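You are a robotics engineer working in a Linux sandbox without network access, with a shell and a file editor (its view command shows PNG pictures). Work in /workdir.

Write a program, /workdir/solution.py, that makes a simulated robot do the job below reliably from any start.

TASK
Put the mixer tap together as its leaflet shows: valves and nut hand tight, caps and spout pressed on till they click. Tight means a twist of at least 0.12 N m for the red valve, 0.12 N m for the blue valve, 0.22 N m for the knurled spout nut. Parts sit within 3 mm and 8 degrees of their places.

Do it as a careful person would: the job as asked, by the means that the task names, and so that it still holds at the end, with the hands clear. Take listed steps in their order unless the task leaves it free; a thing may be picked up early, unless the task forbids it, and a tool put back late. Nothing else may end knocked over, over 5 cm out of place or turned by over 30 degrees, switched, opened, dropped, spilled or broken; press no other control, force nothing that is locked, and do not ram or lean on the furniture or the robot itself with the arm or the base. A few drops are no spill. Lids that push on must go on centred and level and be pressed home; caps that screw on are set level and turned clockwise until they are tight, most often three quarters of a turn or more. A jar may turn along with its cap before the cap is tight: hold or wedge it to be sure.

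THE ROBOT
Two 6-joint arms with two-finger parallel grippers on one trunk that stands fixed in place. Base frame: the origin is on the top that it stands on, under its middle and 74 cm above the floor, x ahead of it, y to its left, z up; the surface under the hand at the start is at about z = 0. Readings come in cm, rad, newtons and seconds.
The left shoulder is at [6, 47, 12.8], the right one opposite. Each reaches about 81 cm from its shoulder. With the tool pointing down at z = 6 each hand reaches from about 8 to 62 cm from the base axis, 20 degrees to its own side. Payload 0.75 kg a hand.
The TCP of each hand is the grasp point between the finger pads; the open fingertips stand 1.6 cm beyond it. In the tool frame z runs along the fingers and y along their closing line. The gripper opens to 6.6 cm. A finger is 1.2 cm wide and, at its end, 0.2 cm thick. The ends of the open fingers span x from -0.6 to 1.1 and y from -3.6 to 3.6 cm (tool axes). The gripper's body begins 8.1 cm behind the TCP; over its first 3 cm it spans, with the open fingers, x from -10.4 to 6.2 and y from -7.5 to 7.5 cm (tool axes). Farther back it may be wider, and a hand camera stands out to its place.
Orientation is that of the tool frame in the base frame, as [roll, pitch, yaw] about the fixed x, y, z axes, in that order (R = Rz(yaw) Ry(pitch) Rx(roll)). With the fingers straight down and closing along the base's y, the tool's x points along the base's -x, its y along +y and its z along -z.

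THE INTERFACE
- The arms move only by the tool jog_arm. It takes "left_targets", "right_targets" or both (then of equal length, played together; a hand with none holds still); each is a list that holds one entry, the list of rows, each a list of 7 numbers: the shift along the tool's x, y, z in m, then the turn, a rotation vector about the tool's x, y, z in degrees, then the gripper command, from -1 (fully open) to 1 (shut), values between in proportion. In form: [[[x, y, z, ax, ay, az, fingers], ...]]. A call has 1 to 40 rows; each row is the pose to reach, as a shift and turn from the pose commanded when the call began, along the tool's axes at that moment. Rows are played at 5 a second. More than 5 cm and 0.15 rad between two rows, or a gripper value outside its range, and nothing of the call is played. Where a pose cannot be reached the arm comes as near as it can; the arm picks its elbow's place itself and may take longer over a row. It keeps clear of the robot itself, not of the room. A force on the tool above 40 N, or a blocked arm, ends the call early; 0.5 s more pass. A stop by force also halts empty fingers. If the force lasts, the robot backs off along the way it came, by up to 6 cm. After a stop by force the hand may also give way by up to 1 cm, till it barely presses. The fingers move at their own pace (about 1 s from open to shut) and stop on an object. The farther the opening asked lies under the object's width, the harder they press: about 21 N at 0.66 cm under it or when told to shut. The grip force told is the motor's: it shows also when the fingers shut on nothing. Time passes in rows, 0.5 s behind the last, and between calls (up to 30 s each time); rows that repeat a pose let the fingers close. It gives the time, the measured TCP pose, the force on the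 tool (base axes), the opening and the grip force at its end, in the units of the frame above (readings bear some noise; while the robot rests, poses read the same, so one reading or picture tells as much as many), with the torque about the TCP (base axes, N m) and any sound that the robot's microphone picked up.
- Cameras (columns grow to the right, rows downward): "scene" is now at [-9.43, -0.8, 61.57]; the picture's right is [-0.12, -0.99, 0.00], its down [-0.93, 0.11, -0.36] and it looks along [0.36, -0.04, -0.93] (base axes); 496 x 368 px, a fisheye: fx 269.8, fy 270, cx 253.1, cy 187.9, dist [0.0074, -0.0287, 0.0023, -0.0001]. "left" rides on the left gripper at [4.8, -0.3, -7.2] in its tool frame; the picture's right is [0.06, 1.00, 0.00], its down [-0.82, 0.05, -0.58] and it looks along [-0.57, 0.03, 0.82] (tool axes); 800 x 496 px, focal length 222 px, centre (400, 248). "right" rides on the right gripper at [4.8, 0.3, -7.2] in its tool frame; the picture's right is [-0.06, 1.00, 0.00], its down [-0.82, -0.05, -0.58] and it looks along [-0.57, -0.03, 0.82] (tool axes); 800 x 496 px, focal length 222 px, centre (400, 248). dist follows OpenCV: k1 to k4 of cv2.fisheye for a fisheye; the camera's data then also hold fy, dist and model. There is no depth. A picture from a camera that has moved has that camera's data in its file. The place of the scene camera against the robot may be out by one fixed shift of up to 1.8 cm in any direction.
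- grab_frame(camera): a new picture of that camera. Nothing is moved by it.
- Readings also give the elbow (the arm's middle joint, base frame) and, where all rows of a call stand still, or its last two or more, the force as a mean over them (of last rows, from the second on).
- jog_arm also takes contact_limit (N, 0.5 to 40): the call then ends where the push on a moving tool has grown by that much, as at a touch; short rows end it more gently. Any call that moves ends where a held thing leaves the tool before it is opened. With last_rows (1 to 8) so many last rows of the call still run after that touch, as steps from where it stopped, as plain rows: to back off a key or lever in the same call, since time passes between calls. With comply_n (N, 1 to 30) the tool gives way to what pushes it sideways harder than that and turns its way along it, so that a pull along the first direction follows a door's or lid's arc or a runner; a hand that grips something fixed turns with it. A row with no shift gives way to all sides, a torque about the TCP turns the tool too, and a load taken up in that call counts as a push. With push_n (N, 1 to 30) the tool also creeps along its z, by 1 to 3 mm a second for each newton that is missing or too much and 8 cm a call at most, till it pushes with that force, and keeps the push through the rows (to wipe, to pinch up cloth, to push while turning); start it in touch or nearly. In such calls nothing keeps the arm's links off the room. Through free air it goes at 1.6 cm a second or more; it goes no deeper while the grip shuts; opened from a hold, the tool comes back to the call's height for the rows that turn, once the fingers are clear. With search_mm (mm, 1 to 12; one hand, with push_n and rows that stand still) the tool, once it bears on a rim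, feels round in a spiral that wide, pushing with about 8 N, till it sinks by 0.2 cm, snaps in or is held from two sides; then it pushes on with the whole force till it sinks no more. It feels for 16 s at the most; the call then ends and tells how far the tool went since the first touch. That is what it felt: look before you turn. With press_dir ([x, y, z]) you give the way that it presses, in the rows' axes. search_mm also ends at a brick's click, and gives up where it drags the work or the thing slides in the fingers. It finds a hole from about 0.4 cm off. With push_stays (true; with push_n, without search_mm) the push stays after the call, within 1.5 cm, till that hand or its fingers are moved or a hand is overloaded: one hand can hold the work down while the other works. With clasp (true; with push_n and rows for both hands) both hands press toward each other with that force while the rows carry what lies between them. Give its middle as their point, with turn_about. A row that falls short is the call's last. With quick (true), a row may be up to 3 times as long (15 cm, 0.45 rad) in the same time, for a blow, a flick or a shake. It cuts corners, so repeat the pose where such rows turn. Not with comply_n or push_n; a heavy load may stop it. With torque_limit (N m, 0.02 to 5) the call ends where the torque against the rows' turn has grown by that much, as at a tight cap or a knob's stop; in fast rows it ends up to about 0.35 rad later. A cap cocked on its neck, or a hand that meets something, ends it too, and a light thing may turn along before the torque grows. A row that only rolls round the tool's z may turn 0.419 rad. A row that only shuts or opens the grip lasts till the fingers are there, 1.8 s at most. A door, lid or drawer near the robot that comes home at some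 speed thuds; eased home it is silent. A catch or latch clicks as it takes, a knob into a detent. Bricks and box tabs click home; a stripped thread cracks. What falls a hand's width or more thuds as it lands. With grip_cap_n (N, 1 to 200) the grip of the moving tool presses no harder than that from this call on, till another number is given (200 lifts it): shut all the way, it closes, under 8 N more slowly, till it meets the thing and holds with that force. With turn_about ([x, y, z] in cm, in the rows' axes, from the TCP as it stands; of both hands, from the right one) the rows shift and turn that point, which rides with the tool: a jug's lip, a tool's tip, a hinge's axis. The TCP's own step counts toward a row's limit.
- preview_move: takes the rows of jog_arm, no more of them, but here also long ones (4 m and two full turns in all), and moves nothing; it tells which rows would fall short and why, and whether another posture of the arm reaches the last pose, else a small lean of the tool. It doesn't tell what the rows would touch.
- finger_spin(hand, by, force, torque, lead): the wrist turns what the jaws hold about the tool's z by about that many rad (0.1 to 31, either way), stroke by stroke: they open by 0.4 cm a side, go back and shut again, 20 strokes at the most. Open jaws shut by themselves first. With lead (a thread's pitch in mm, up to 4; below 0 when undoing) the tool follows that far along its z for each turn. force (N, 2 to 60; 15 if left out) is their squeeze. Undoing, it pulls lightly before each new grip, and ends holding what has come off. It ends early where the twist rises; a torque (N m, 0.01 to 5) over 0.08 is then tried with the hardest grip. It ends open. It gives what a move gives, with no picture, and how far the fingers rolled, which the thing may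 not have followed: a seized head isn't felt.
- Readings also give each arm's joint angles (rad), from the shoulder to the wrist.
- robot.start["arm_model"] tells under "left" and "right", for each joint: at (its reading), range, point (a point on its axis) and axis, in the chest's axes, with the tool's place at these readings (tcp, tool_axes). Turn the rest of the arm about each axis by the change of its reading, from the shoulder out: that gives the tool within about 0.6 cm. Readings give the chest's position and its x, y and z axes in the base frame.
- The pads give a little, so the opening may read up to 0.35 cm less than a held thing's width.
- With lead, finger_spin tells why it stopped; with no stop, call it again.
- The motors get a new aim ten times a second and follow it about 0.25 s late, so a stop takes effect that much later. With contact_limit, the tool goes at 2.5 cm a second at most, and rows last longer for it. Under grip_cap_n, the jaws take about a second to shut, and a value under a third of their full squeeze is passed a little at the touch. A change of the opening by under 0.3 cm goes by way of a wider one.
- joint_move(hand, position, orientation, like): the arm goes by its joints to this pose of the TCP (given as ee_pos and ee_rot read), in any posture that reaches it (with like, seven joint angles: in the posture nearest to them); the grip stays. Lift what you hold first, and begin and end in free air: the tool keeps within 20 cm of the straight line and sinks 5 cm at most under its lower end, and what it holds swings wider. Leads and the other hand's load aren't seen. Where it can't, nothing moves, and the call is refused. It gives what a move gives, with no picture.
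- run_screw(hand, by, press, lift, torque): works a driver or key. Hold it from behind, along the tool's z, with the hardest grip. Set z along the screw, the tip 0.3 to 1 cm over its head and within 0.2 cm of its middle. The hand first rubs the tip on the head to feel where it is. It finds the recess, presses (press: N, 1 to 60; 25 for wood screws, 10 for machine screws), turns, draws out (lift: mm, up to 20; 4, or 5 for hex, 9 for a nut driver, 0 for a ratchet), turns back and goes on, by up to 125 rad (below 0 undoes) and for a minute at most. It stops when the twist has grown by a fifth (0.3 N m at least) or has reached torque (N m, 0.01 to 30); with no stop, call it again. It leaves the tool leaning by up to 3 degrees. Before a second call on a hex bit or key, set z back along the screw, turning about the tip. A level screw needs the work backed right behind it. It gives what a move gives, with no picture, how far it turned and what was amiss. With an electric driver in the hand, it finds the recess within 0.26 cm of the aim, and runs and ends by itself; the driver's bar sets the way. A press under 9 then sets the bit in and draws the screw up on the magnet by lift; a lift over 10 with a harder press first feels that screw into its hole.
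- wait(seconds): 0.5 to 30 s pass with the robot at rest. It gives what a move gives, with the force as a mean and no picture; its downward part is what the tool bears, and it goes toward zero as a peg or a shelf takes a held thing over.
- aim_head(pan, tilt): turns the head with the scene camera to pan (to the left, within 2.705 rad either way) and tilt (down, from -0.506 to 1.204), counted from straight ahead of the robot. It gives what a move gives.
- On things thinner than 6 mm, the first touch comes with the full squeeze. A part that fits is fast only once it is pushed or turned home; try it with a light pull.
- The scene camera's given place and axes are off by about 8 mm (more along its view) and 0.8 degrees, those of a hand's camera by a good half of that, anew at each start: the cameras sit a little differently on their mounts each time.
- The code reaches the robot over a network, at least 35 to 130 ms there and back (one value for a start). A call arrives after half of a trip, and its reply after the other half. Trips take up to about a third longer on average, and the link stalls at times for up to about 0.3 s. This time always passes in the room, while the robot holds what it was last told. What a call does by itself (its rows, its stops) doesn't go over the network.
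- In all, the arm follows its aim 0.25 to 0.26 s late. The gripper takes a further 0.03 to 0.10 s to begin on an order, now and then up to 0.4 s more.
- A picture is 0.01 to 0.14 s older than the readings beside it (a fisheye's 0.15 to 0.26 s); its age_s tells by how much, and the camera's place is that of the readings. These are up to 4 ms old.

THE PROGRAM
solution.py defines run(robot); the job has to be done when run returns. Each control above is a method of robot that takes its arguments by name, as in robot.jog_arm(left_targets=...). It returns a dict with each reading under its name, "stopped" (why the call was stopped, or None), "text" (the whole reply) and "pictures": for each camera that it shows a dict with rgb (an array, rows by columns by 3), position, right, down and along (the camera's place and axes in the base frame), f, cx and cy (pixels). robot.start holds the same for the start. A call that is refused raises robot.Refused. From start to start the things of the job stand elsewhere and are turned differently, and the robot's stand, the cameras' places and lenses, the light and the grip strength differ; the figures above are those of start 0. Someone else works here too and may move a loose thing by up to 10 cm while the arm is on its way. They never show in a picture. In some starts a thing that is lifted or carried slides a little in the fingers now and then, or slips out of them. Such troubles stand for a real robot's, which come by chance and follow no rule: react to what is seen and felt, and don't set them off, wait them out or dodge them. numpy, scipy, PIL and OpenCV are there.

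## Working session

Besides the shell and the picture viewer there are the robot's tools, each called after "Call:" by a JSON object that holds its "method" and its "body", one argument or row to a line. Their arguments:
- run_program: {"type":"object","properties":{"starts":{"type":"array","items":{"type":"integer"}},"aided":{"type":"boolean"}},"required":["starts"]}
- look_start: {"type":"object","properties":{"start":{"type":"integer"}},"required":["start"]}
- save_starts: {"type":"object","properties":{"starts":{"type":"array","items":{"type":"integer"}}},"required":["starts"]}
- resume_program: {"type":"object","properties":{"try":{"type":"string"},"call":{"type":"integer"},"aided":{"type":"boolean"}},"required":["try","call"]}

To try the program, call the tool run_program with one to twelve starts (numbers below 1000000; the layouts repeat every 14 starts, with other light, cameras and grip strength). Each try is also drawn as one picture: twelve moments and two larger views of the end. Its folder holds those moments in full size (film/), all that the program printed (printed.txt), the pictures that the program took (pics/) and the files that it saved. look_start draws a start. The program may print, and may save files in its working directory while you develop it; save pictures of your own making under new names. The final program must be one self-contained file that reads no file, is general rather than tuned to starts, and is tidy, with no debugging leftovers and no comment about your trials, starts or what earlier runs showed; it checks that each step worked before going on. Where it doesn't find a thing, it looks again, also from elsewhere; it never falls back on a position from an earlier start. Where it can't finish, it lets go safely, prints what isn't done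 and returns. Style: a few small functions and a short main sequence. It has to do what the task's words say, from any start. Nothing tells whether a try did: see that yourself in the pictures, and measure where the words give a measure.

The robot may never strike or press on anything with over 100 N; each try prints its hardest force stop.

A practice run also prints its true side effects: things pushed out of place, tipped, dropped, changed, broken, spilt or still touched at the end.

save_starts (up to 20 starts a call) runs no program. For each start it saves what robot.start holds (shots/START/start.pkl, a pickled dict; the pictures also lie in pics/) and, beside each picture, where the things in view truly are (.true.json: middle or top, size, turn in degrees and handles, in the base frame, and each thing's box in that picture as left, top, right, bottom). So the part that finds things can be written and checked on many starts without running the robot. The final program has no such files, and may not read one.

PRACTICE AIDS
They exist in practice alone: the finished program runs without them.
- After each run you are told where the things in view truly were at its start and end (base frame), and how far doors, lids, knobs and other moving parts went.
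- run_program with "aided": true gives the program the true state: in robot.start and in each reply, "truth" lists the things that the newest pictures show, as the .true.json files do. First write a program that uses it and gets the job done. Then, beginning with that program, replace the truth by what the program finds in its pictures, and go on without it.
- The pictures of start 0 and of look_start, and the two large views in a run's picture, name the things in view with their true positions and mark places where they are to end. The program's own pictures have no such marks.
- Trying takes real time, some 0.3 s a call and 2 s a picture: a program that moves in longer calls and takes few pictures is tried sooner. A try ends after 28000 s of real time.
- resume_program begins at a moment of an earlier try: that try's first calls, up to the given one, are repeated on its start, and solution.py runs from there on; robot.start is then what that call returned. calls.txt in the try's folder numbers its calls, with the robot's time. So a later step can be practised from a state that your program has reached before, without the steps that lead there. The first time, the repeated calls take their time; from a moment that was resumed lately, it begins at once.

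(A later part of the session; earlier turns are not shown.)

Call:
{"method": "run_program", "body": {
  "starts": [134,135,136,137,138,139,140,141,142,143,144,145]
}}

```text
start 134: the program ran to its end; ended at 1730 s after 831 calls; force stops 1, the hardest at 46 N; side effects: none; picture: runs/026_start134/film.png
truly, at the start (base frame, cm): cover plate middle [14.6, -5.4, 0.7], turned 104.0 degrees; valve seat middle [52.8, 13.2, 0.7], turned 173.0 degrees; seal ring middle [47.3, 27.6, 1.7], turned -96.0 degrees; valve seat middle [25.3, 4.6, 0.7], turned -17.0 degrees; seal ring middle [47.2, 21.0, 1.7], turned -90.0 degrees; flow limiter middle [45.3, -20.9, 0.7], turned -1.0 degrees; seal ring middle [47.3, 14.3, 1.7], turned -81.0 degrees; valve shroud middle [50.2, 4.4, 2.5], turned -2.0 degrees; cross handle middle [22.4, 13.4, 1.0], turned -68.0 degrees; valve shroud middle [62.4, 23.1, 2.5], turned 179.0 degrees; cross handle middle [55.1, 22.4, 1.0], turned 76.0 degrees; red valve middle [15.7, -29.7, 3.3], turned -54.0 degrees; red index cap middle [40.7, -36.6, 0.6], turned -113.0 degrees; blue valve middle [28.3, -31.1, 3.3], turned 76.0 degrees; blue index cap middle [47.6, -15.0, 0.6], turned 135.0 degrees; knurled spout nut middle [33.3, -47.4, 1.6], turned 52.0 degrees
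truly, at the end (base frame, cm): cover plate middle [38.1, -4.1, 3.1], turned 90.0 degrees; seal ring middle [47.3, 27.6, 1.7], turned -96.0 degrees; seal ring middle [47.2, 21.0, 1.7], turned -90.0 degrees; flow limiter middle [45.3, -20.9, 0.7], turned -1.0 degrees; valve shroud middle [50.2, 4.4, 2.5], turned -2.0 degrees; cross handle middle [22.4, 13.4, 1.0], turned -68.0 degrees; valve shroud middle [62.4, 23.1, 2.5], turned 179.0 degrees; cross handle middle [55.1, 22.4, 1.0], turned 76.0 degrees; red valve middle [15.7, -29.7, 3.3], turned -54.0 degrees; red index cap middle [40.7, -36.6, 0.6], turned -113.0 degrees; blue valve middle [28.3, -31.1, 3.3], turned 76.0 degrees; blue index cap middle [47.6, -15.0, 0.6], turned 135.0 degrees; knurled spout nut middle [33.3, -47.4, 1.6], turned 52.0 degrees; swan neck spout middle [47.9, -26.5, 9.1], turned 90.0 degrees; pot divider middle [45.7, 51.8, 5.3], turned -90.0 degrees; dish drainer leaflet middle [70.3, 76.4, 13.3], turned -90.0 degrees
Trying again: the valve seat does not sit on its place.
Trying again: the hand does not get down to the valve seat.
Trying again: the valve seat is not where it was.
Trying again: the left arm was stopped on its way: stopped in row 3 (left hand): the force on the tool passed its limit at 46 N (the readings are from after the stop); the commanded pose is now the measured one.
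Stopped: the valve seat could not be fitted. Not done: valve seat, flow limiter, seal ring, seal ring, seal ring, red valve, blue valve, spout nut, valve shroud, valve shroud, cross handle, cross handle, red index cap, blue index cap, spout.

start 135: the program ran to its end; ended at 1215 s after 720 calls; force stops 0; side effects: none; picture: runs/026_start135/film.png
truly, at the start (base frame, cm): cover plate middle [22.8, -12.6, 0.7], turned 95.0 degrees; valve seat middle [43.7, -0.7, 0.7], turned 161.0 degrees; seal ring middle [42.2, 22.2, 1.7], turned -90.0 degrees; seal ring middle [42.0, 16.8, 1.7], turned -91.0 degrees; flow limiter middle [48.6, -3.9, 0.7], turned 69.0 degrees; seal ring middle [42.2, 9.8, 1.7], turned -90.0 degrees; valve shroud middle [11.6, -6.4, 2.5], turned 40.0 degrees; cross handle middle [10.8, 22.8, 1.0], turned -49.0 degrees; valve shroud middle [23.5, 20.1, 2.5], turned -176.0 degrees; cross handle middle [24.2, 9.0, 1.0], turned 72.0 degrees; red valve middle [40.4, -38.6, 3.3], turned 28.0 degrees; red index cap middle [1.9, -24.3, 0.6], turned 80.0 degrees; blue valve middle [36.9, -44.1, 3.3], turned 80.0 degrees; blue index cap middle [22.8, -39.5, 0.6], turned 50.0 degrees; knurled spout nut middle [6.1, -15.9, 1.6], turned -119.0 degrees; swan neck spout middle [42.9, -31.5, 9.1], turned 90.0 degrees
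truly, at the end (base frame, cm): cover plate middle [33.1, -9.0, 3.1], turned 90.0 degrees; valve shroud middle [33.3, -18.0, 6.3], turned 10.0 degrees; cross handle middle [33.2, 0.0, 9.8], turned -90.0 degrees; valve shroud middle [33.2, 0.1, 6.3], turned -175.0 degrees; cross handle middle [33.1, -18.0, 9.8], turned 92.0 degrees; red index cap middle [33.2, 0.0, 11.5], turned 36.0 degrees; blue index cap middle [33.2, -18.0, 11.5], turned 93.0 degrees; knurled spout nut middle [33.2, -9.0, 5.7], turned -174.0 degrees; swan neck spout middle [28.5, -9.0, 13.7], turned -90.0 degrees; long peg middle [35.2, 44.4, 6.7], turned -90.0 degrees; short peg middle [25.2, 44.4, 4.4], turned -90.0 degrees; short peg middle [30.2, 44.4, 4.4], turned -90.0 degrees; short peg middle [20.2, 44.4, 4.4], turned -90.0 degrees; long peg middle [35.2, 49.2, 6.7], turned -90.0 degrees; short peg middle [25.2, 49.2, 4.4], turned -90.0 degrees; short peg middle [30.2, 49.2, 4.4], turned -90.0 degrees
The tap is put together.

start 136: the program ran to its end; ended at 1339 s after 800 calls; force stops 0; side effects: none; picture: runs/026_start136/film.png
truly, at the start (base frame, cm): cover plate middle [27.4, -19.2, 0.7], turned -91.0 degrees; valve seat middle [52.6, -14.2, 0.7], turned -13.0 degrees; seal ring middle [46.8, 16.2, 1.7], turned -94.0 degrees; valve seat middle [54.2, 9.1, 0.7], turned -20.0 degrees; seal ring middle [46.9, 10.9, 1.7], turned -91.0 degrees; flow limiter middle [47.1, -16.3, 0.7], turned 18.0 degrees; seal ring middle [46.6, 4.2, 1.7], turned -93.0 degrees; valve shroud middle [34.8, 2.9, 2.5], turned 35.0 degrees; cross handle middle [17.1, -13.7, 1.0], turned 171.0 degrees; valve shroud middle [24.8, 1.2, 2.5], turned -75.0 degrees; cross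 handle middle [27.6, 17.9, 1.0], turned 6.0 degrees; red valve middle [24.9, -47.5, 3.3], turned 45.0 degrees; red index cap middle [18.9, -29.7, 0.6], turned 80.0 degrees; blue valve middle [26.7, -7.6, 4.6], turned -17.0 degrees; blue index cap middle [52.2, -22.3, 0.6], turned 174.0 degrees; knurled spout nut middle [42.6, -51.6, 1.6], turned -177.0 degrees
truly, at the end (base frame, cm): cover plate middle [38.2, -14.0, 3.1], turned -90.0 degrees; valve shroud middle [38.2, -23.0, 6.3], turned 6.0 degrees; cross handle middle [38.2, -5.0, 9.8], turned -180.0 degrees; valve shroud middle [38.3, -5.1, 6.3], turned -59.0 degrees; cross handle middle [38.2, -22.9, 9.8], turned -87.0 degrees; red index cap middle [38.2, -5.0, 11.5], turned 79.0 degrees; blue index cap middle [38.2, -23.0, 11.5], turned 175.0 degrees; knurled spout nut middle [38.2, -14.0, 5.7], turned -142.0 degrees; swan neck spout middle [33.5, -14.0, 13.7], turned -90.0 degrees; short peg middle [25.2, 39.4, 4.4], turned -90.0 degrees; short peg middle [30.2, 39.4, 4.4], turned -90.0 degrees; short peg middle [25.2, 44.2, 4.4], turned -90.0 degrees; short peg middle [30.2, 44.2, 4.4], turned -90.0 degrees; short peg middle [35.2, 39.4, 4.4], turned -90.0 degrees; long peg middle [40.2, 39.4, 6.7], turned -90.0 degrees; short peg middle [35.2, 44.2, 4.4], turned -90.0 degrees
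Trying again: the fingers slid off the red valve.
Trying again: the valve shroud is not where it was.
The tap is put together.

start 137: the program ran to its end; ended at 1245 s after 747 calls; force stops 0; side effects: none; picture: runs/026_start137/film.png
truly, at the start (base frame, cm): cover plate middle [25.4, -4.9, 0.7], turned -91.0 degrees; valve seat middle [31.8, 2.9, 0.7], turned -78.0 degrees; seal ring middle [47.2, 27.2, 1.7], turned -90.0 degrees; valve seat middle [52.7, -13.9, 0.7], turned 89.0 degrees; seal ring middle [47.0, 21.5, 1.7], turned -94.0 degrees; flow limiter middle [57.2, 19.5, 0.7], turned 88.0 degrees; seal ring middle [47.1, 14.6, 1.7], turned -105.0 degrees; valve shroud middle [32.5, 20.9, 2.5], turned 88.0 degrees; cross handle middle [11.4, 6.6, 1.0], turned 69.0 degrees; valve shroud middle [23.1, 25.1, 2.5], turned 106.0 degrees; cross handle middle [52.7, 2.8, 1.0], turned -114.0 degrees; red valve middle [37.6, -41.2, 3.3], turned 168.0 degrees; red index cap middle [32.0, -42.7, 0.6], turned 109.0 degrees; blue valve middle [44.8, -11.0, 3.3], turned 161.0 degrees; blue index cap middle [11.2, -5.7, 0.6], turned -5.0 degrees; knurled spout nut middle [22.9, -32.7, 1.6], turned 178.0 degrees
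truly, at the end (base frame, cm): cover plate middle [38.1, -4.0, 3.1], turned -90.0 degrees; valve shroud middle [38.2, -12.9, 6.3], turned 40.0 degrees; cross handle middle [38.2, 5.0, 9.8], turned 0.0 degrees; valve shroud middle [38.2, 5.0, 6.3], turned 46.0 degrees; cross handle middle [38.2, -13.0, 9.8], turned 2.0 degrees; red index cap middle [38.2, 5.0, 11.5], turned 4.0 degrees; blue index cap middle [38.2, -13.0, 11.5], turned -21.0 degrees; knurled spout nut middle [38.2, -4.0, 5.7], turned 171.0 degrees; swan neck spout middle [33.5, -3.9, 13.7], turned -91.0 degrees; short peg middle [25.2, 49.4, 4.4], turned -90.0 degrees; short peg middle [30.2, 49.4, 4.4], turned -90.0 degrees; peg tip middle [25.2, 36.5, 1.0], turned -90.0 degrees; peg tip middle [25.2, 42.5, 1.0], turned -90.0 degrees; short peg middle [35.2, 49.4, 4.4], turned -90.0 degrees; long peg middle [40.2, 49.4, 6.7], turned -90.0 degrees; short peg middle [25.2, 54.2, 4.4], turned -90.0 degrees
The tap is put together.

start 138: the program ran to its end; ended at 1119 s after 499 calls; force stops 0; side effects: none; picture: runs/026_start138/film.png
truly, at the start (base frame, cm): cover plate middle [25.6, -5.2, 0.7], turned -93.0 degrees; seal ring middle [46.8, 27.8, 1.7], turned -79.0 degrees; valve seat middle [46.3, 1.6, 0.7], turned 98.0 degrees; seal ring middle [47.1, 20.3, 1.7], turned -95.0 degrees; flow limiter middle [49.2, -18.9, 0.7], turned -173.0 degrees; seal ring middle [46.8, 14.5, 1.7], turned -94.0 degrees; valve shroud middle [26.3, 16.5, 2.5], turned -163.0 degrees; cross handle middle [20.7, 25.3, 1.0], turned 98.0 degrees; valve shroud middle [13.2, 8.3, 2.5], turned 11.0 degrees; cross handle middle [36.0, 22.2, 1.0], turned -25.0 degrees; red valve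 middle [18.2, 1.8, 3.3], turned 73.0 degrees; red index cap middle [33.2, -39.1, 0.6], turned 117.0 degrees; blue valve middle [41.2, -36.4, 3.3], turned -131.0 degrees; blue index cap middle [25.2, -45.3, 0.6], turned -46.0 degrees; knurled spout nut middle [11.9, -12.1, 1.6], turned -85.0 degrees; swan neck spout middle [47.9, -26.5, 9.1], turned 90.0 degrees
truly, at the end (base frame, cm): cover plate middle [26.1, -3.7, 2.0], turned -121.0 degrees; seal ring middle [46.8, 27.8, 1.7], turned -79.0 degrees; flow limiter middle [49.2, -18.9, 0.7], turned -173.0 degrees; valve shroud middle [26.3, 16.5, 2.5], turned -163.0 degrees; cross handle middle [20.7, 25.3, 1.0], turned 98.0 degrees; valve shroud middle [13.2, 8.3, 2.5], turned 11.0 degrees; cross handle middle [36.0, 22.2, 1.0], turned -25.0 degrees; red valve middle [18.2, 1.8, 3.3], turned 73.0 degrees; red index cap middle [33.2, -39.1, 0.6], turned 117.0 degrees; blue valve middle [41.2, -36.4, 3.3], turned -131.0 degrees; blue index cap middle [25.2, -45.3, 0.6], turned -46.0 degrees; knurled spout nut middle [11.9, -12.1, 1.6], turned -85.0 degrees; swan neck spout middle [47.9, -26.5, 9.1], turned 90.0 degrees; yellow baby bottle middle [33.2, -73.0, 5.9], turned -10.0 degrees; green baby bottle middle [23.2, -73.0, 5.9], turned -50.0 degrees; green collar middle [34.2, -64.0, 1.4], turned -90.0 degrees
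Trying again: the cover plate did not go in.
Trying again: the cover plate is not where it was.
Stopped: the cover plate is not to be found. Not done: cover plate, valve seat, valve seat, flow limiter, seal ring, seal ring, seal ring, red valve, blue valve, spout nut, valve shroud, valve shroud, cross handle, cross handle, red index cap, blue index cap, spout.

start 139: the program ran to its end; ended at 1280 s after 788 calls; force stops 0; side effects: none; picture: runs/026_start139/film.png
truly, at the start (base frame, cm): cover plate middle [14.5, -6.0, 0.7], turned 66.0 degrees; valve seat middle [50.5, 6.3, 0.7], turned -34.0 degrees; seal ring middle [46.9, 26.6, 1.7], turned -89.0 degrees; valve seat middle [30.4, -14.5, 0.7], turned 68.0 degrees; seal ring middle [47.2, 19.7, 1.7], turned -92.0 degrees; flow limiter middle [39.8, 17.2, 0.7], turned 89.0 degrees; seal ring middle [47.3, 14.2, 1.7], turned -93.0 degrees; valve shroud middle [31.6, 21.2, 2.5], turned 13.0 degrees; cross handle middle [20.7, 22.9, 1.0], turned -144.0 degrees; valve shroud middle [27.9, 2.1, 2.5], turned 23.0 degrees; cross handle middle [16.9, 12.3, 1.0], turned 106.0 degrees; red valve middle [21.3, -29.2, 3.3], turned 166.0 degrees; red index cap middle [18.5, -20.9, 0.6], turned -98.0 degrees; blue valve middle [36.1, -36.6, 3.3], turned 28.0 degrees; blue index cap middle [16.3, -36.1, 0.6], turned 172.0 degrees; knurled spout nut middle [9.1, -30.8, 1.6], turned 64.0 degrees
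truly, at the end (base frame, cm): cover plate middle [38.1, -4.1, 3.1], turned 90.0 degrees; valve shroud middle [38.2, 5.1, 6.3], turned 88.0 degrees; cross handle middle [38.2, 5.1, 9.8], turned -180.0 degrees; valve shroud middle [38.2, -13.1, 6.3], turned 8.0 degrees; cross handle middle [38.2, -13.0, 9.8], turned 0.0 degrees; red index cap middle [38.2, 5.0, 11.5], turned 95.0 degrees; blue index cap middle [38.2, -13.0, 11.5], turned 96.0 degrees; knurled spout nut middle [38.2, -4.0, 5.7], turned 41.0 degrees; swan neck spout middle [33.5, -4.1, 13.7], turned -88.0 degrees; short peg middle [25.2, 49.4, 4.4], turned -90.0 degrees; short peg middle [30.2, 49.4, 4.4], turned -90.0 degrees; peg tip middle [25.2, 36.5, 1.0], turned -90.0 degrees; peg tip middle [25.2, 42.5, 1.0], turned -90.0 degrees; short peg middle [35.2, 49.4, 4.4], turned -90.0 degrees; short peg middle [25.2, 54.2, 4.4], turned -90.0 degrees; long peg middle [40.2, 49.4, 6.7], turned -90.0 degrees
The tap is put together.

start 140: the program ran to its end; ended at 1261 s after 730 calls; force stops 0; side effects: none; picture: runs/026_start140/film.png
truly, at the start (base frame, cm): cover plate middle [5.1, -15.7, 0.7], turned -164.0 degrees; valve seat middle [20.8, -32.0, 0.7], turned -116.0 degrees; seal ring middle [42.8, 27.4, 1.7], turned -94.0 degrees; valve seat middle [19.4, -5.2, 0.7], turned -65.0 degrees; seal ring middle [42.6, 22.2, 1.7], turned -95.0 degrees; flow limiter middle [23.1, 6.5, 0.7], turned 135.0 degrees; seal ring middle [42.2, 14.8, 1.7], turned -90.0 degrees; valve shroud middle [5.0, 23.1, 2.5], turned -180.0 degrees; cross handle middle [27.5, 26.6, 1.0], turned 172.0 degrees; valve shroud middle [27.3, 18.2, 2.5], turned -65.0 degrees; cross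 handle middle [44.6, -1.9, 1.0], turned 100.0 degrees; red valve middle [11.2, -3.1, 3.3], turned -10.0 degrees; red index cap middle [0.3, -29.4, 0.6], turned -83.0 degrees; blue valve middle [49.5, -16.4, 3.3], turned 79.0 degrees; blue index cap middle [13.0, -26.8, 0.6], turned -113.0 degrees; knurled spout nut middle [40.2, -34.2, 1.6], turned -13.0 degrees
truly, at the end (base frame, cm): cover plate middle [33.3, -4.1, 3.1], turned -90.0 degrees; valve shroud middle [33.3, 5.1, 6.3], turned -147.0 degrees; cross handle middle [33.2, 5.0, 9.8], turned 177.0 degrees; valve shroud middle [33.3, -13.0, 6.3], turned 69.0 degrees; cross handle middle [33.2, -13.0, 9.8], turned 91.0 degrees; red valve middle [33.2, 5.0, 8.4], turned -34.0 degrees; red index cap middle [33.2, 5.0, 11.5], turned -153.0 degrees; blue index cap middle [33.2, -13.0, 11.5], turned -128.0 degrees; knurled spout nut middle [33.2, -4.0, 5.7], turned 99.0 degrees; swan neck spout middle [28.5, -4.0, 13.7], turned -90.0 degrees; short peg middle [25.2, 49.4, 4.4], turned -90.0 degrees; long peg middle [35.2, 49.4, 6.7], turned -90.0 degrees; short peg middle [20.2, 49.4, 4.4], turned -90.0 degrees; cutlery pot middle [34.2, 39.5, 4.3], turned -90.0 degrees; short peg middle [30.2, 49.4, 4.4], turned -90.0 degrees; peg tip middle [20.2, 36.5, 1.0], turned -90.0 degrees
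Trying again: the red index cap did not go in.
The tap is put together.

start 141: the program ran to its end; ended at 1837 s after 1169 calls; force stops 0; side effects: none; picture: runs/026_start141/film.png
truly, at the start (base frame, cm): cover plate middle [16.2, -14.2, 0.7], turned 162.0 degrees; valve seat middle [53.2, 6.8, 0.7], turned 165.0 degrees; seal ring middle [47.2, 27.2, 1.7], turned -90.0 degrees; seal ring middle [47.2, 21.0, 1.7], turned -90.0 degrees; flow limiter middle [47.3, 3.0, 0.7], turned 166.0 degrees; seal ring middle [47.2, 14.8, 1.7], turned -90.0 degrees; valve shroud middle [25.4, 21.1, 2.5], turned 59.0 degrees; cross handle middle [26.2, 9.3, 1.0], turned 77.0 degrees; valve shroud middle [38.5, 18.9, 2.5], turned -120.0 degrees; cross handle middle [16.7, 24.6, 1.0], turned -49.0 degrees; red valve middle [11.7, -12.1, 4.6], turned -139.0 degrees; red index cap middle [29.0, -35.8, 0.6], turned -32.0 degrees; blue valve middle [49.2, -1.7, 3.3], turned -108.0 degrees; blue index cap middle [47.5, -13.4, 0.6], turned -92.0 degrees; knurled spout nut middle [40.1, -40.9, 1.6], turned -4.0 degrees; swan neck spout middle [47.9, -26.5, 9.1], turned 90.0 degrees
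truly, at the end (base frame, cm): cover plate middle [38.2, -4.0, 3.1], turned -90.0 degrees; valve shroud middle [38.2, 5.1, 6.3], turned 135.0 degrees; cross handle middle [38.2, -13.0, 9.8], turned 2.0 degrees; valve shroud middle [38.2, -13.1, 6.3], turned 165.0 degrees; cross handle middle [38.2, 5.0, 9.8], turned -89.0 degrees; red index cap middle [38.2, 5.0, 11.5], turned -153.0 degrees; blue index cap middle [38.2, -13.0, 11.5], turned -123.0 degrees; knurled spout nut middle [38.2, -4.0, 5.7], turned -27.0 degrees; swan neck spout middle [33.5, -4.0, 13.7], turned -91.0 degrees; short peg middle [25.2, 49.4, 4.4], turned -90.0 degrees; short peg middle [30.2, 49.4, 4.4], turned -90.0 degrees; peg tip middle [25.2, 36.5, 1.0], turned -90.0 degrees; peg tip middle [25.2, 42.5, 1.0], turned -90.0 degrees; short peg middle [35.2, 49.4, 4.4], turned -90.0 degrees; short peg middle [25.2, 54.2, 4.4], turned -90.0 degrees; long peg middle [40.2, 49.4, 6.7], turned -90.0 degrees
Trying again: the blue valve has slid in the fingers.
Trying again: the spout did not go in.
Trying again: the spout did not go in.
Trying again: the spout did not go in.
Trying again: the spout is not where it was.
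Trying again: the spout is not where it was.
The tap is put together.

start 142: the program ran to its end; ended at 1224 s after 728 calls; force stops 0; side effects: none; picture: runs/026_start142/film.png
truly, at the start (base frame, cm): cover plate middle [7.4, -13.3, 0.7], turned 6.0 degrees; valve seat middle [44.8, -23.9, 0.7], turned 150.0 degrees; seal ring middle [42.2, 22.2, 1.7], turned -90.0 degrees; valve seat middle [42.6, -12.9, 0.7], turned 20.0 degrees; seal ring middle [42.2, 14.9, 1.7], turned -89.0 degrees; flow limiter middle [17.1, 3.4, 0.7], turned -96.0 degrees; seal ring middle [42.2, 9.8, 1.7], turned -90.0 degrees; valve shroud middle [24.3, -5.8, 2.5], turned 177.0 degrees; cross handle middle [31.6, 15.9, 1.0], turned 94.0 degrees; valve shroud middle [13.0, 12.2, 2.5], turned -175.0 degrees; cross handle middle [21.2, 15.9, 1.0], turned 39.0 degrees; red valve middle [21.4, -44.6, 3.3], turned -148.0 degrees; red index cap middle [15.4, -22.1, 0.6], turned -174.0 degrees; blue valve middle [43.6, -19.0, 3.3], turned 41.0 degrees; blue index cap middle [18.3, -46.0, 0.6], turned 57.0 degrees; knurled spout nut middle [4.0, -29.9, 1.6], turned 123.0 degrees
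truly, at the end (base frame, cm): cover plate middle [33.1, -9.1, 3.1], turned 90.0 degrees; valve shroud middle [33.3, -18.1, 6.3], turned 161.0 degrees; cross handle middle [33.2, 0.0, 9.8], turned 2.0 degrees; valve shroud middle [33.1, -0.1, 6.3], turned 110.0 degrees; cross handle middle [33.2, -18.0, 9.8], turned 0.0 degrees; red index cap middle [33.2, 0.0, 11.5], turned 171.0 degrees; blue index cap middle [33.2, -18.0, 11.5], turned 163.0 degrees; knurled spout nut middle [33.2, -9.0, 5.7], turned 69.0 degrees; swan neck spout middle [28.5, -9.1, 13.7], turned -89.0 degrees; long peg middle [35.2, 44.4, 6.7], turned -90.0 degrees; short peg middle [25.2, 44.4, 4.4], turned -90.0 degrees; short peg middle [30.2, 44.4, 4.4], turned -90.0 degrees; short peg middle [20.2, 44.4, 4.4], turned -90.0 degrees; long peg middle [35.2, 49.2, 6.7], turned -90.0 degrees; short peg middle [25.2, 49.2, 4.4], turned -90.0 degrees; short peg middle [30.2, 49.2, 4.4], turned -90.0 degrees
The tap is put together.

start 143: the program ran to its end; ended at 1172 s after 690 calls; force stops 0; side effects: none; picture: runs/026_start143/film.png
truly, at the start (base frame, cm): cover plate middle [19.9, -12.7, 0.7], turned 65.0 degrees; valve seat middle [51.3, -0.5, 0.7], turned 178.0 degrees; seal ring middle [46.9, 27.7, 1.7], turned -92.0 degrees; valve seat middle [53.5, 15.3, 0.7], turned 105.0 degrees; seal ring middle [47.0, 22.3, 1.7], turned -90.0 degrees; flow limiter middle [12.9, 8.8, 0.7], turned 61.0 degrees; seal ring middle [47.5, 16.8, 1.7], turned -98.0 degrees; valve shroud middle [28.5, 12.5, 2.5], turned 105.0 degrees; cross handle middle [18.6, 28.1, 1.0], turned 147.0 degrees; valve shroud middle [21.5, 5.0, 2.5], turned -146.0 degrees; cross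 handle middle [30.1, 23.7, 1.0], turned -76.0 degrees; red valve middle [23.6, -20.9, 3.3], turned -36.0 degrees; red index cap middle [28.7, -44.7, 0.6], turned -164.0 degrees; blue valve middle [17.5, -28.9, 3.3], turned -112.0 degrees; knurled spout nut middle [36.9, -35.6, 1.6], turned 137.0 degrees; swan neck spout middle [47.9, -26.5, 9.1], turned 90.0 degrees
truly, at the end (base frame, cm): cover plate middle [38.2, -4.1, 3.1], turned 90.0 degrees; valve shroud middle [38.1, 5.0, 6.3], turned -165.0 degrees; cross handle middle [38.1, 5.0, 9.8], turned 90.0 degrees; valve shroud middle [38.1, -13.1, 6.3], turned -177.0 degrees; cross handle middle [38.2, -13.1, 9.8], turned 179.0 degrees; red index cap middle [38.2, 5.0, 11.5], turned 90.0 degrees; blue index cap middle [38.2, -13.0, 11.5], turned 174.0 degrees; knurled spout nut middle [38.2, -4.0, 5.7], turned 157.0 degrees; swan neck spout middle [33.5, -4.0, 13.7], turned -90.0 degrees; short peg middle [25.2, 49.4, 4.4], turned -90.0 degrees; short peg middle [30.2, 49.4, 4.4], turned -90.0 degrees; peg tip middle [25.2, 36.5, 1.0], turned -90.0 degrees; peg tip middle [25.2, 42.5, 1.0], turned -90.0 degrees; short peg middle [35.2, 49.4, 4.4], turned -90.0 degrees; short peg middle [25.2, 54.2, 4.4], turned -90.0 degrees; long peg middle [40.2, 49.4, 6.7], turned -90.0 degrees
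The tap is put together.

start 144: the program ran to its end; ended at 1355 s after 863 calls; force stops 0; side effects: none; picture: runs/026_start144/film.png
truly, at the start (base frame, cm): cover plate middle [24.7, 1.0, 0.7], turned -78.0 degrees; valve seat middle [33.3, -20.4, 0.7], turned -112.0 degrees; seal ring middle [47.4, 27.2, 1.7], turned -80.0 degrees; valve seat middle [47.1, -16.9, 0.7], turned -34.0 degrees; seal ring middle [46.9, 21.5, 1.7], turned -86.0 degrees; flow limiter middle [41.7, 23.7, 0.7], turned -55.0 degrees; seal ring middle [46.8, 15.8, 1.7], turned -99.0 degrees; valve shroud middle [15.3, -2.8, 2.5], turned 67.0 degrees; cross handle middle [33.5, 27.2, 1.0], turned 77.0 degrees; valve shroud middle [33.2, 18.7, 2.5], turned 91.0 degrees; cross handle middle [21.0, 19.7, 1.0], turned -98.0 degrees; red valve middle [44.6, -41.2, 3.3], turned 161.0 degrees; red index cap middle [54.3, -34.8, 0.6], turned -46.0 degrees; blue valve middle [33.9, -36.4, 3.3], turned 9.0 degrees; blue index cap middle [14.9, -35.9, 0.6], turned 38.0 degrees; knurled spout nut middle [12.1, -11.8, 1.6], turned -54.0 degrees
truly, at the end (base frame, cm): cover plate middle [38.2, -4.1, 3.1], turned -90.0 degrees; valve shroud middle [38.2, -13.1, 6.3], turned 33.0 degrees; cross handle middle [38.2, -13.0, 9.8], turned 93.0 degrees; valve shroud middle [38.2, 4.9, 6.3], turned 76.0 degrees; cross handle middle [38.2, 5.0, 9.8], turned -180.0 degrees; red index cap middle [38.2, 5.0, 11.5], turned -136.0 degrees; blue index cap middle [38.2, -13.0, 11.5], turned 40.0 degrees; knurled spout nut middle [38.2, -4.0, 5.7], turned -91.0 degrees; swan neck spout middle [33.5, -4.0, 13.7], turned -90.0 degrees; short peg middle [25.2, 49.4, 4.4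], turned -90.0 degrees; short peg middle [30.2, 49.4, 4.4], turned -90.0 degrees; peg tip middle [25.2, 36.5, 1.0], turned -90.0 degrees; peg tip middle [25.2, 42.5, 1.0], turned -90.0 degrees; short peg middle [35.2, 49.4, 4.4], turned -90.0 degrees; short peg middle [25.2, 54.2, 4.4], turned -90.0 degrees; short peg middle [30.2, 54.2, 4.4], turned -90.0 degrees
Trying again: the blue index cap did not go in.
The tap is put together.

start 145: the program ran to its end; ended at 1261 s after 754 calls; force stops 0; side effects: none; picture: runs/026_start145/film.png
truly, at the start (base frame, cm): cover plate middle [19.2, 0.8, 0.7], turned -50.0 degrees; valve seat middle [52.7, 16.5, 0.7], turned -39.0 degrees; seal ring middle [47.2, 27.2, 1.7], turned -90.0 degrees; valve seat middle [49.1, 2.8, 0.7], turned -46.0 degrees; seal ring middle [47.2, 20.3, 1.7], turned -91.0 degrees; flow limiter middle [61.2, 26.3, 0.7], turned -139.0 degrees; seal ring middle [47.1, 15.3, 1.7], turned -87.0 degrees; valve shroud middle [27.4, 20.9, 2.5], turned -84.0 degrees; cross handle middle [36.1, 27.6, 1.0], turned 148.0 degrees; valve shroud middle [35.2, 15.5, 2.5], turned 37.0 degrees; cross handle middle [17.1, 17.9, 1.0], turned 135.0 degrees; red valve middle [19.8, -5.8, 3.3], turned 170.0 degrees; red index cap middle [26.4, -42.8, 0.6], turned -32.0 degrees; blue valve middle [45.7, 0.3, 3.3], turned 140.0 degrees; blue index cap middle [22.7, -17.0, 0.6], turned 72.0 degrees; knurled spout nut middle [33.9, -35.7, 1.6], turned -71.0 degrees
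truly, at the end (base frame, cm): cover plate middle [38.2, -4.0, 3.1], turned -90.0 degrees; valve shroud middle [38.2, 5.0, 6.3], turned -30.0 degrees; cross handle middle [38.2, -13.0, 9.8], turned 176.0 degrees; valve shroud middle [38.2, -13.0, 6.3], turned -9.0 degrees; cross handle middle [38.2, 5.0, 9.8], turned 90.0 degrees; red index cap middle [38.2, 5.0, 11.5], turned -153.0 degrees; blue index cap middle [38.2, -13.0, 11.5], turned 57.0 degrees; knurled spout nut middle [38.2, -4.0, 5.7], turned -51.0 degrees; swan neck spout middle [33.5, -3.9, 13.7], turned -91.0 degrees; short peg middle [25.2, 49.4, 4.4], turned -90.0 degrees; short peg middle [30.2, 49.4, 4.4], turned -90.0 degrees; peg tip middle [25.2, 36.5, 1.0], turned -90.0 degrees; peg tip middle [25.2, 42.5, 1.0], turned -90.0 degrees; short peg middle [35.2, 49.4, 4.4], turned -90.0 degrees; short peg middle [25.2, 54.2, 4.4], turned -90.0 degrees; long peg middle [40.2, 49.4, 6.7], turned -90.0 degrees
The tap is put together.
```

```bash
cd /workdir; ls runs/026_start134 runs/026_start134/film; ls runs/026_start134/pics | wc -l; cat runs/026_start134/printed.txt; head -c 1500 runs/026_start134/calls.txt; ls dev
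```

```text
runs/026_start134:
calls.txt
film
film.png
pics
printed.txt
solution.py

runs/026_start134/film:
00_0s.png
01_29s.png
02_82s.png
03_124s.png
04_215s.png
05_350s.png
06_508s.png
07_868s.png
08_1015s.png
09_1219s.png
10_1545s.png
11_1730s.png
718
Trying again: the valve seat does not sit on its place.
Trying again: the hand does not get down to the valve seat.
Trying again: the valve seat is not where it was.
Trying again: the left arm was stopped on its way: stopped in row 3 (left hand): the force on the tool passed its limit at 46 N (the readings are from after the stop); the commanded pose is now the measured one.
Stopped: the valve seat could not be fitted. Not done: valve seat, flow limiter, seal ring, seal ring, seal ring, red valve, blue valve, spout nut, valve shroud, valve shroud, cross handle, cross handle, red index cap, blue index cap, spout.
1 2.9 s jog_arm
2 5.0 s jog_arm
3 6.2 s aim_head
4 6.2 s grab_frame
5 7.2 s grab_frame
6 8.8 s jog_arm
7 8.8 s grab_frame
8 11.3 s jog_arm
9 11.4 s grab_frame
10 14.2 s jog_arm
11 14.2 s grab_frame
12 16.5 s jog_arm
13 16.5 s grab_frame
14 19.6 s jog_arm
15 19.7 s grab_frame
16 23.6 s jog_arm
17 23.7 s grab_frame
18 24.9 s jog_arm
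19 25.0 s grab_frame
20 29.4 s jog_arm
21 29.5 s grab_frame
22 33.1 s jog_arm
23 33.1 s grab_frame
24 36.3 s jog_arm
25 36.3 s grab_frame
26 42.2 s jog_arm
27 44.1 s jog_arm
28 44.1 s grab_frame
29 48.3 s jog_arm
30 48.4 s grab_frame
31 52.1 s jog_arm
32 53.5 s jog_arm
33 53.5 s grab_frame
34 57.0 s jog_arm
35 57.0 s grab_frame
36 59.5 s jog_arm
37 59.5 s grab_frame
38 63.8 s jog_arm
39 63.8 s grab_frame
40 67.1 s jog_arm
41 67.1 s grab_frame
42 70.2 s jog_arm
43 70.2 s grab_frame
44 74.7 s jog_arm
45 74.8 s grab_frame
46 76.4 s jog_arm
47 76.5 s grab_frame
48 79.2 s jog_arm
49 79.2 s grab_frame
50 82.0 s jog_arm
51 82.1 s grab_frame
52 84.5 s jog_arm
53 84.5 s grab_frame
54 88.0 s jog_arm
55 88.0 s grab_frame
56 91.8 s jog_arm
57 91.9 s grab_frame
58 93.1 s jog_arm
59 93.2 s grab_frame
60 96.6 s jog_arm
61 96.6 s grab_frame
62 99.3 s jog_arm
63 99.3 s grab_frame
64 102.7 s jog_arm
65 102.7 s grab_frame
66 108.6 s jog_arm
67 110.6 s jog_arm
68 110.6 s grab_frame
69 114.7 s jog_arm
70 114.8 s grab_frame
71 119.0 s jog_arm
72 120.2 s jog_arm
73 120.2 s grab_frame
74 123.9 s jog_arm
75 124.0 s grab_frame
76 126.6 s jog_arm
77 126.7 s grab_frame
78 130.__pycache__
aid.py
an1.py
an2.py
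an3.py
arm0.py
ba.py
cal1.py
cal2.py
cal3.py
cal4.py
cal5.py
calls.py
core.py
data.py
det.py
edit.py
exp.py
final.sh
final_solution.py
fing.py
gaps.py
geo0.py
harness.py
holdx.py
hops.py
jig0.py
jig1.py
jig2.py
jig3.py
kin.py
leans.py
lint.py
meas.py
mont.py
montage.py
moved.py
off.py
offa.py
offb.py
offc.py
offe.py
offh.py
offl.py
offp.py
offp2.py
offq.py
offr.py
offs.py
offsp.py
offv.py
plot.py
ports.py
probe.py
seen.py
servo.py
shape.py
sheet.py
show.sh
slides.py
stops.py
stress.py
stress_solution.py
summ.py
t.py
t1.py
t2.py
tilts.py
vis.py
wrap.py
wrapper_solution.py
yaws.py
```

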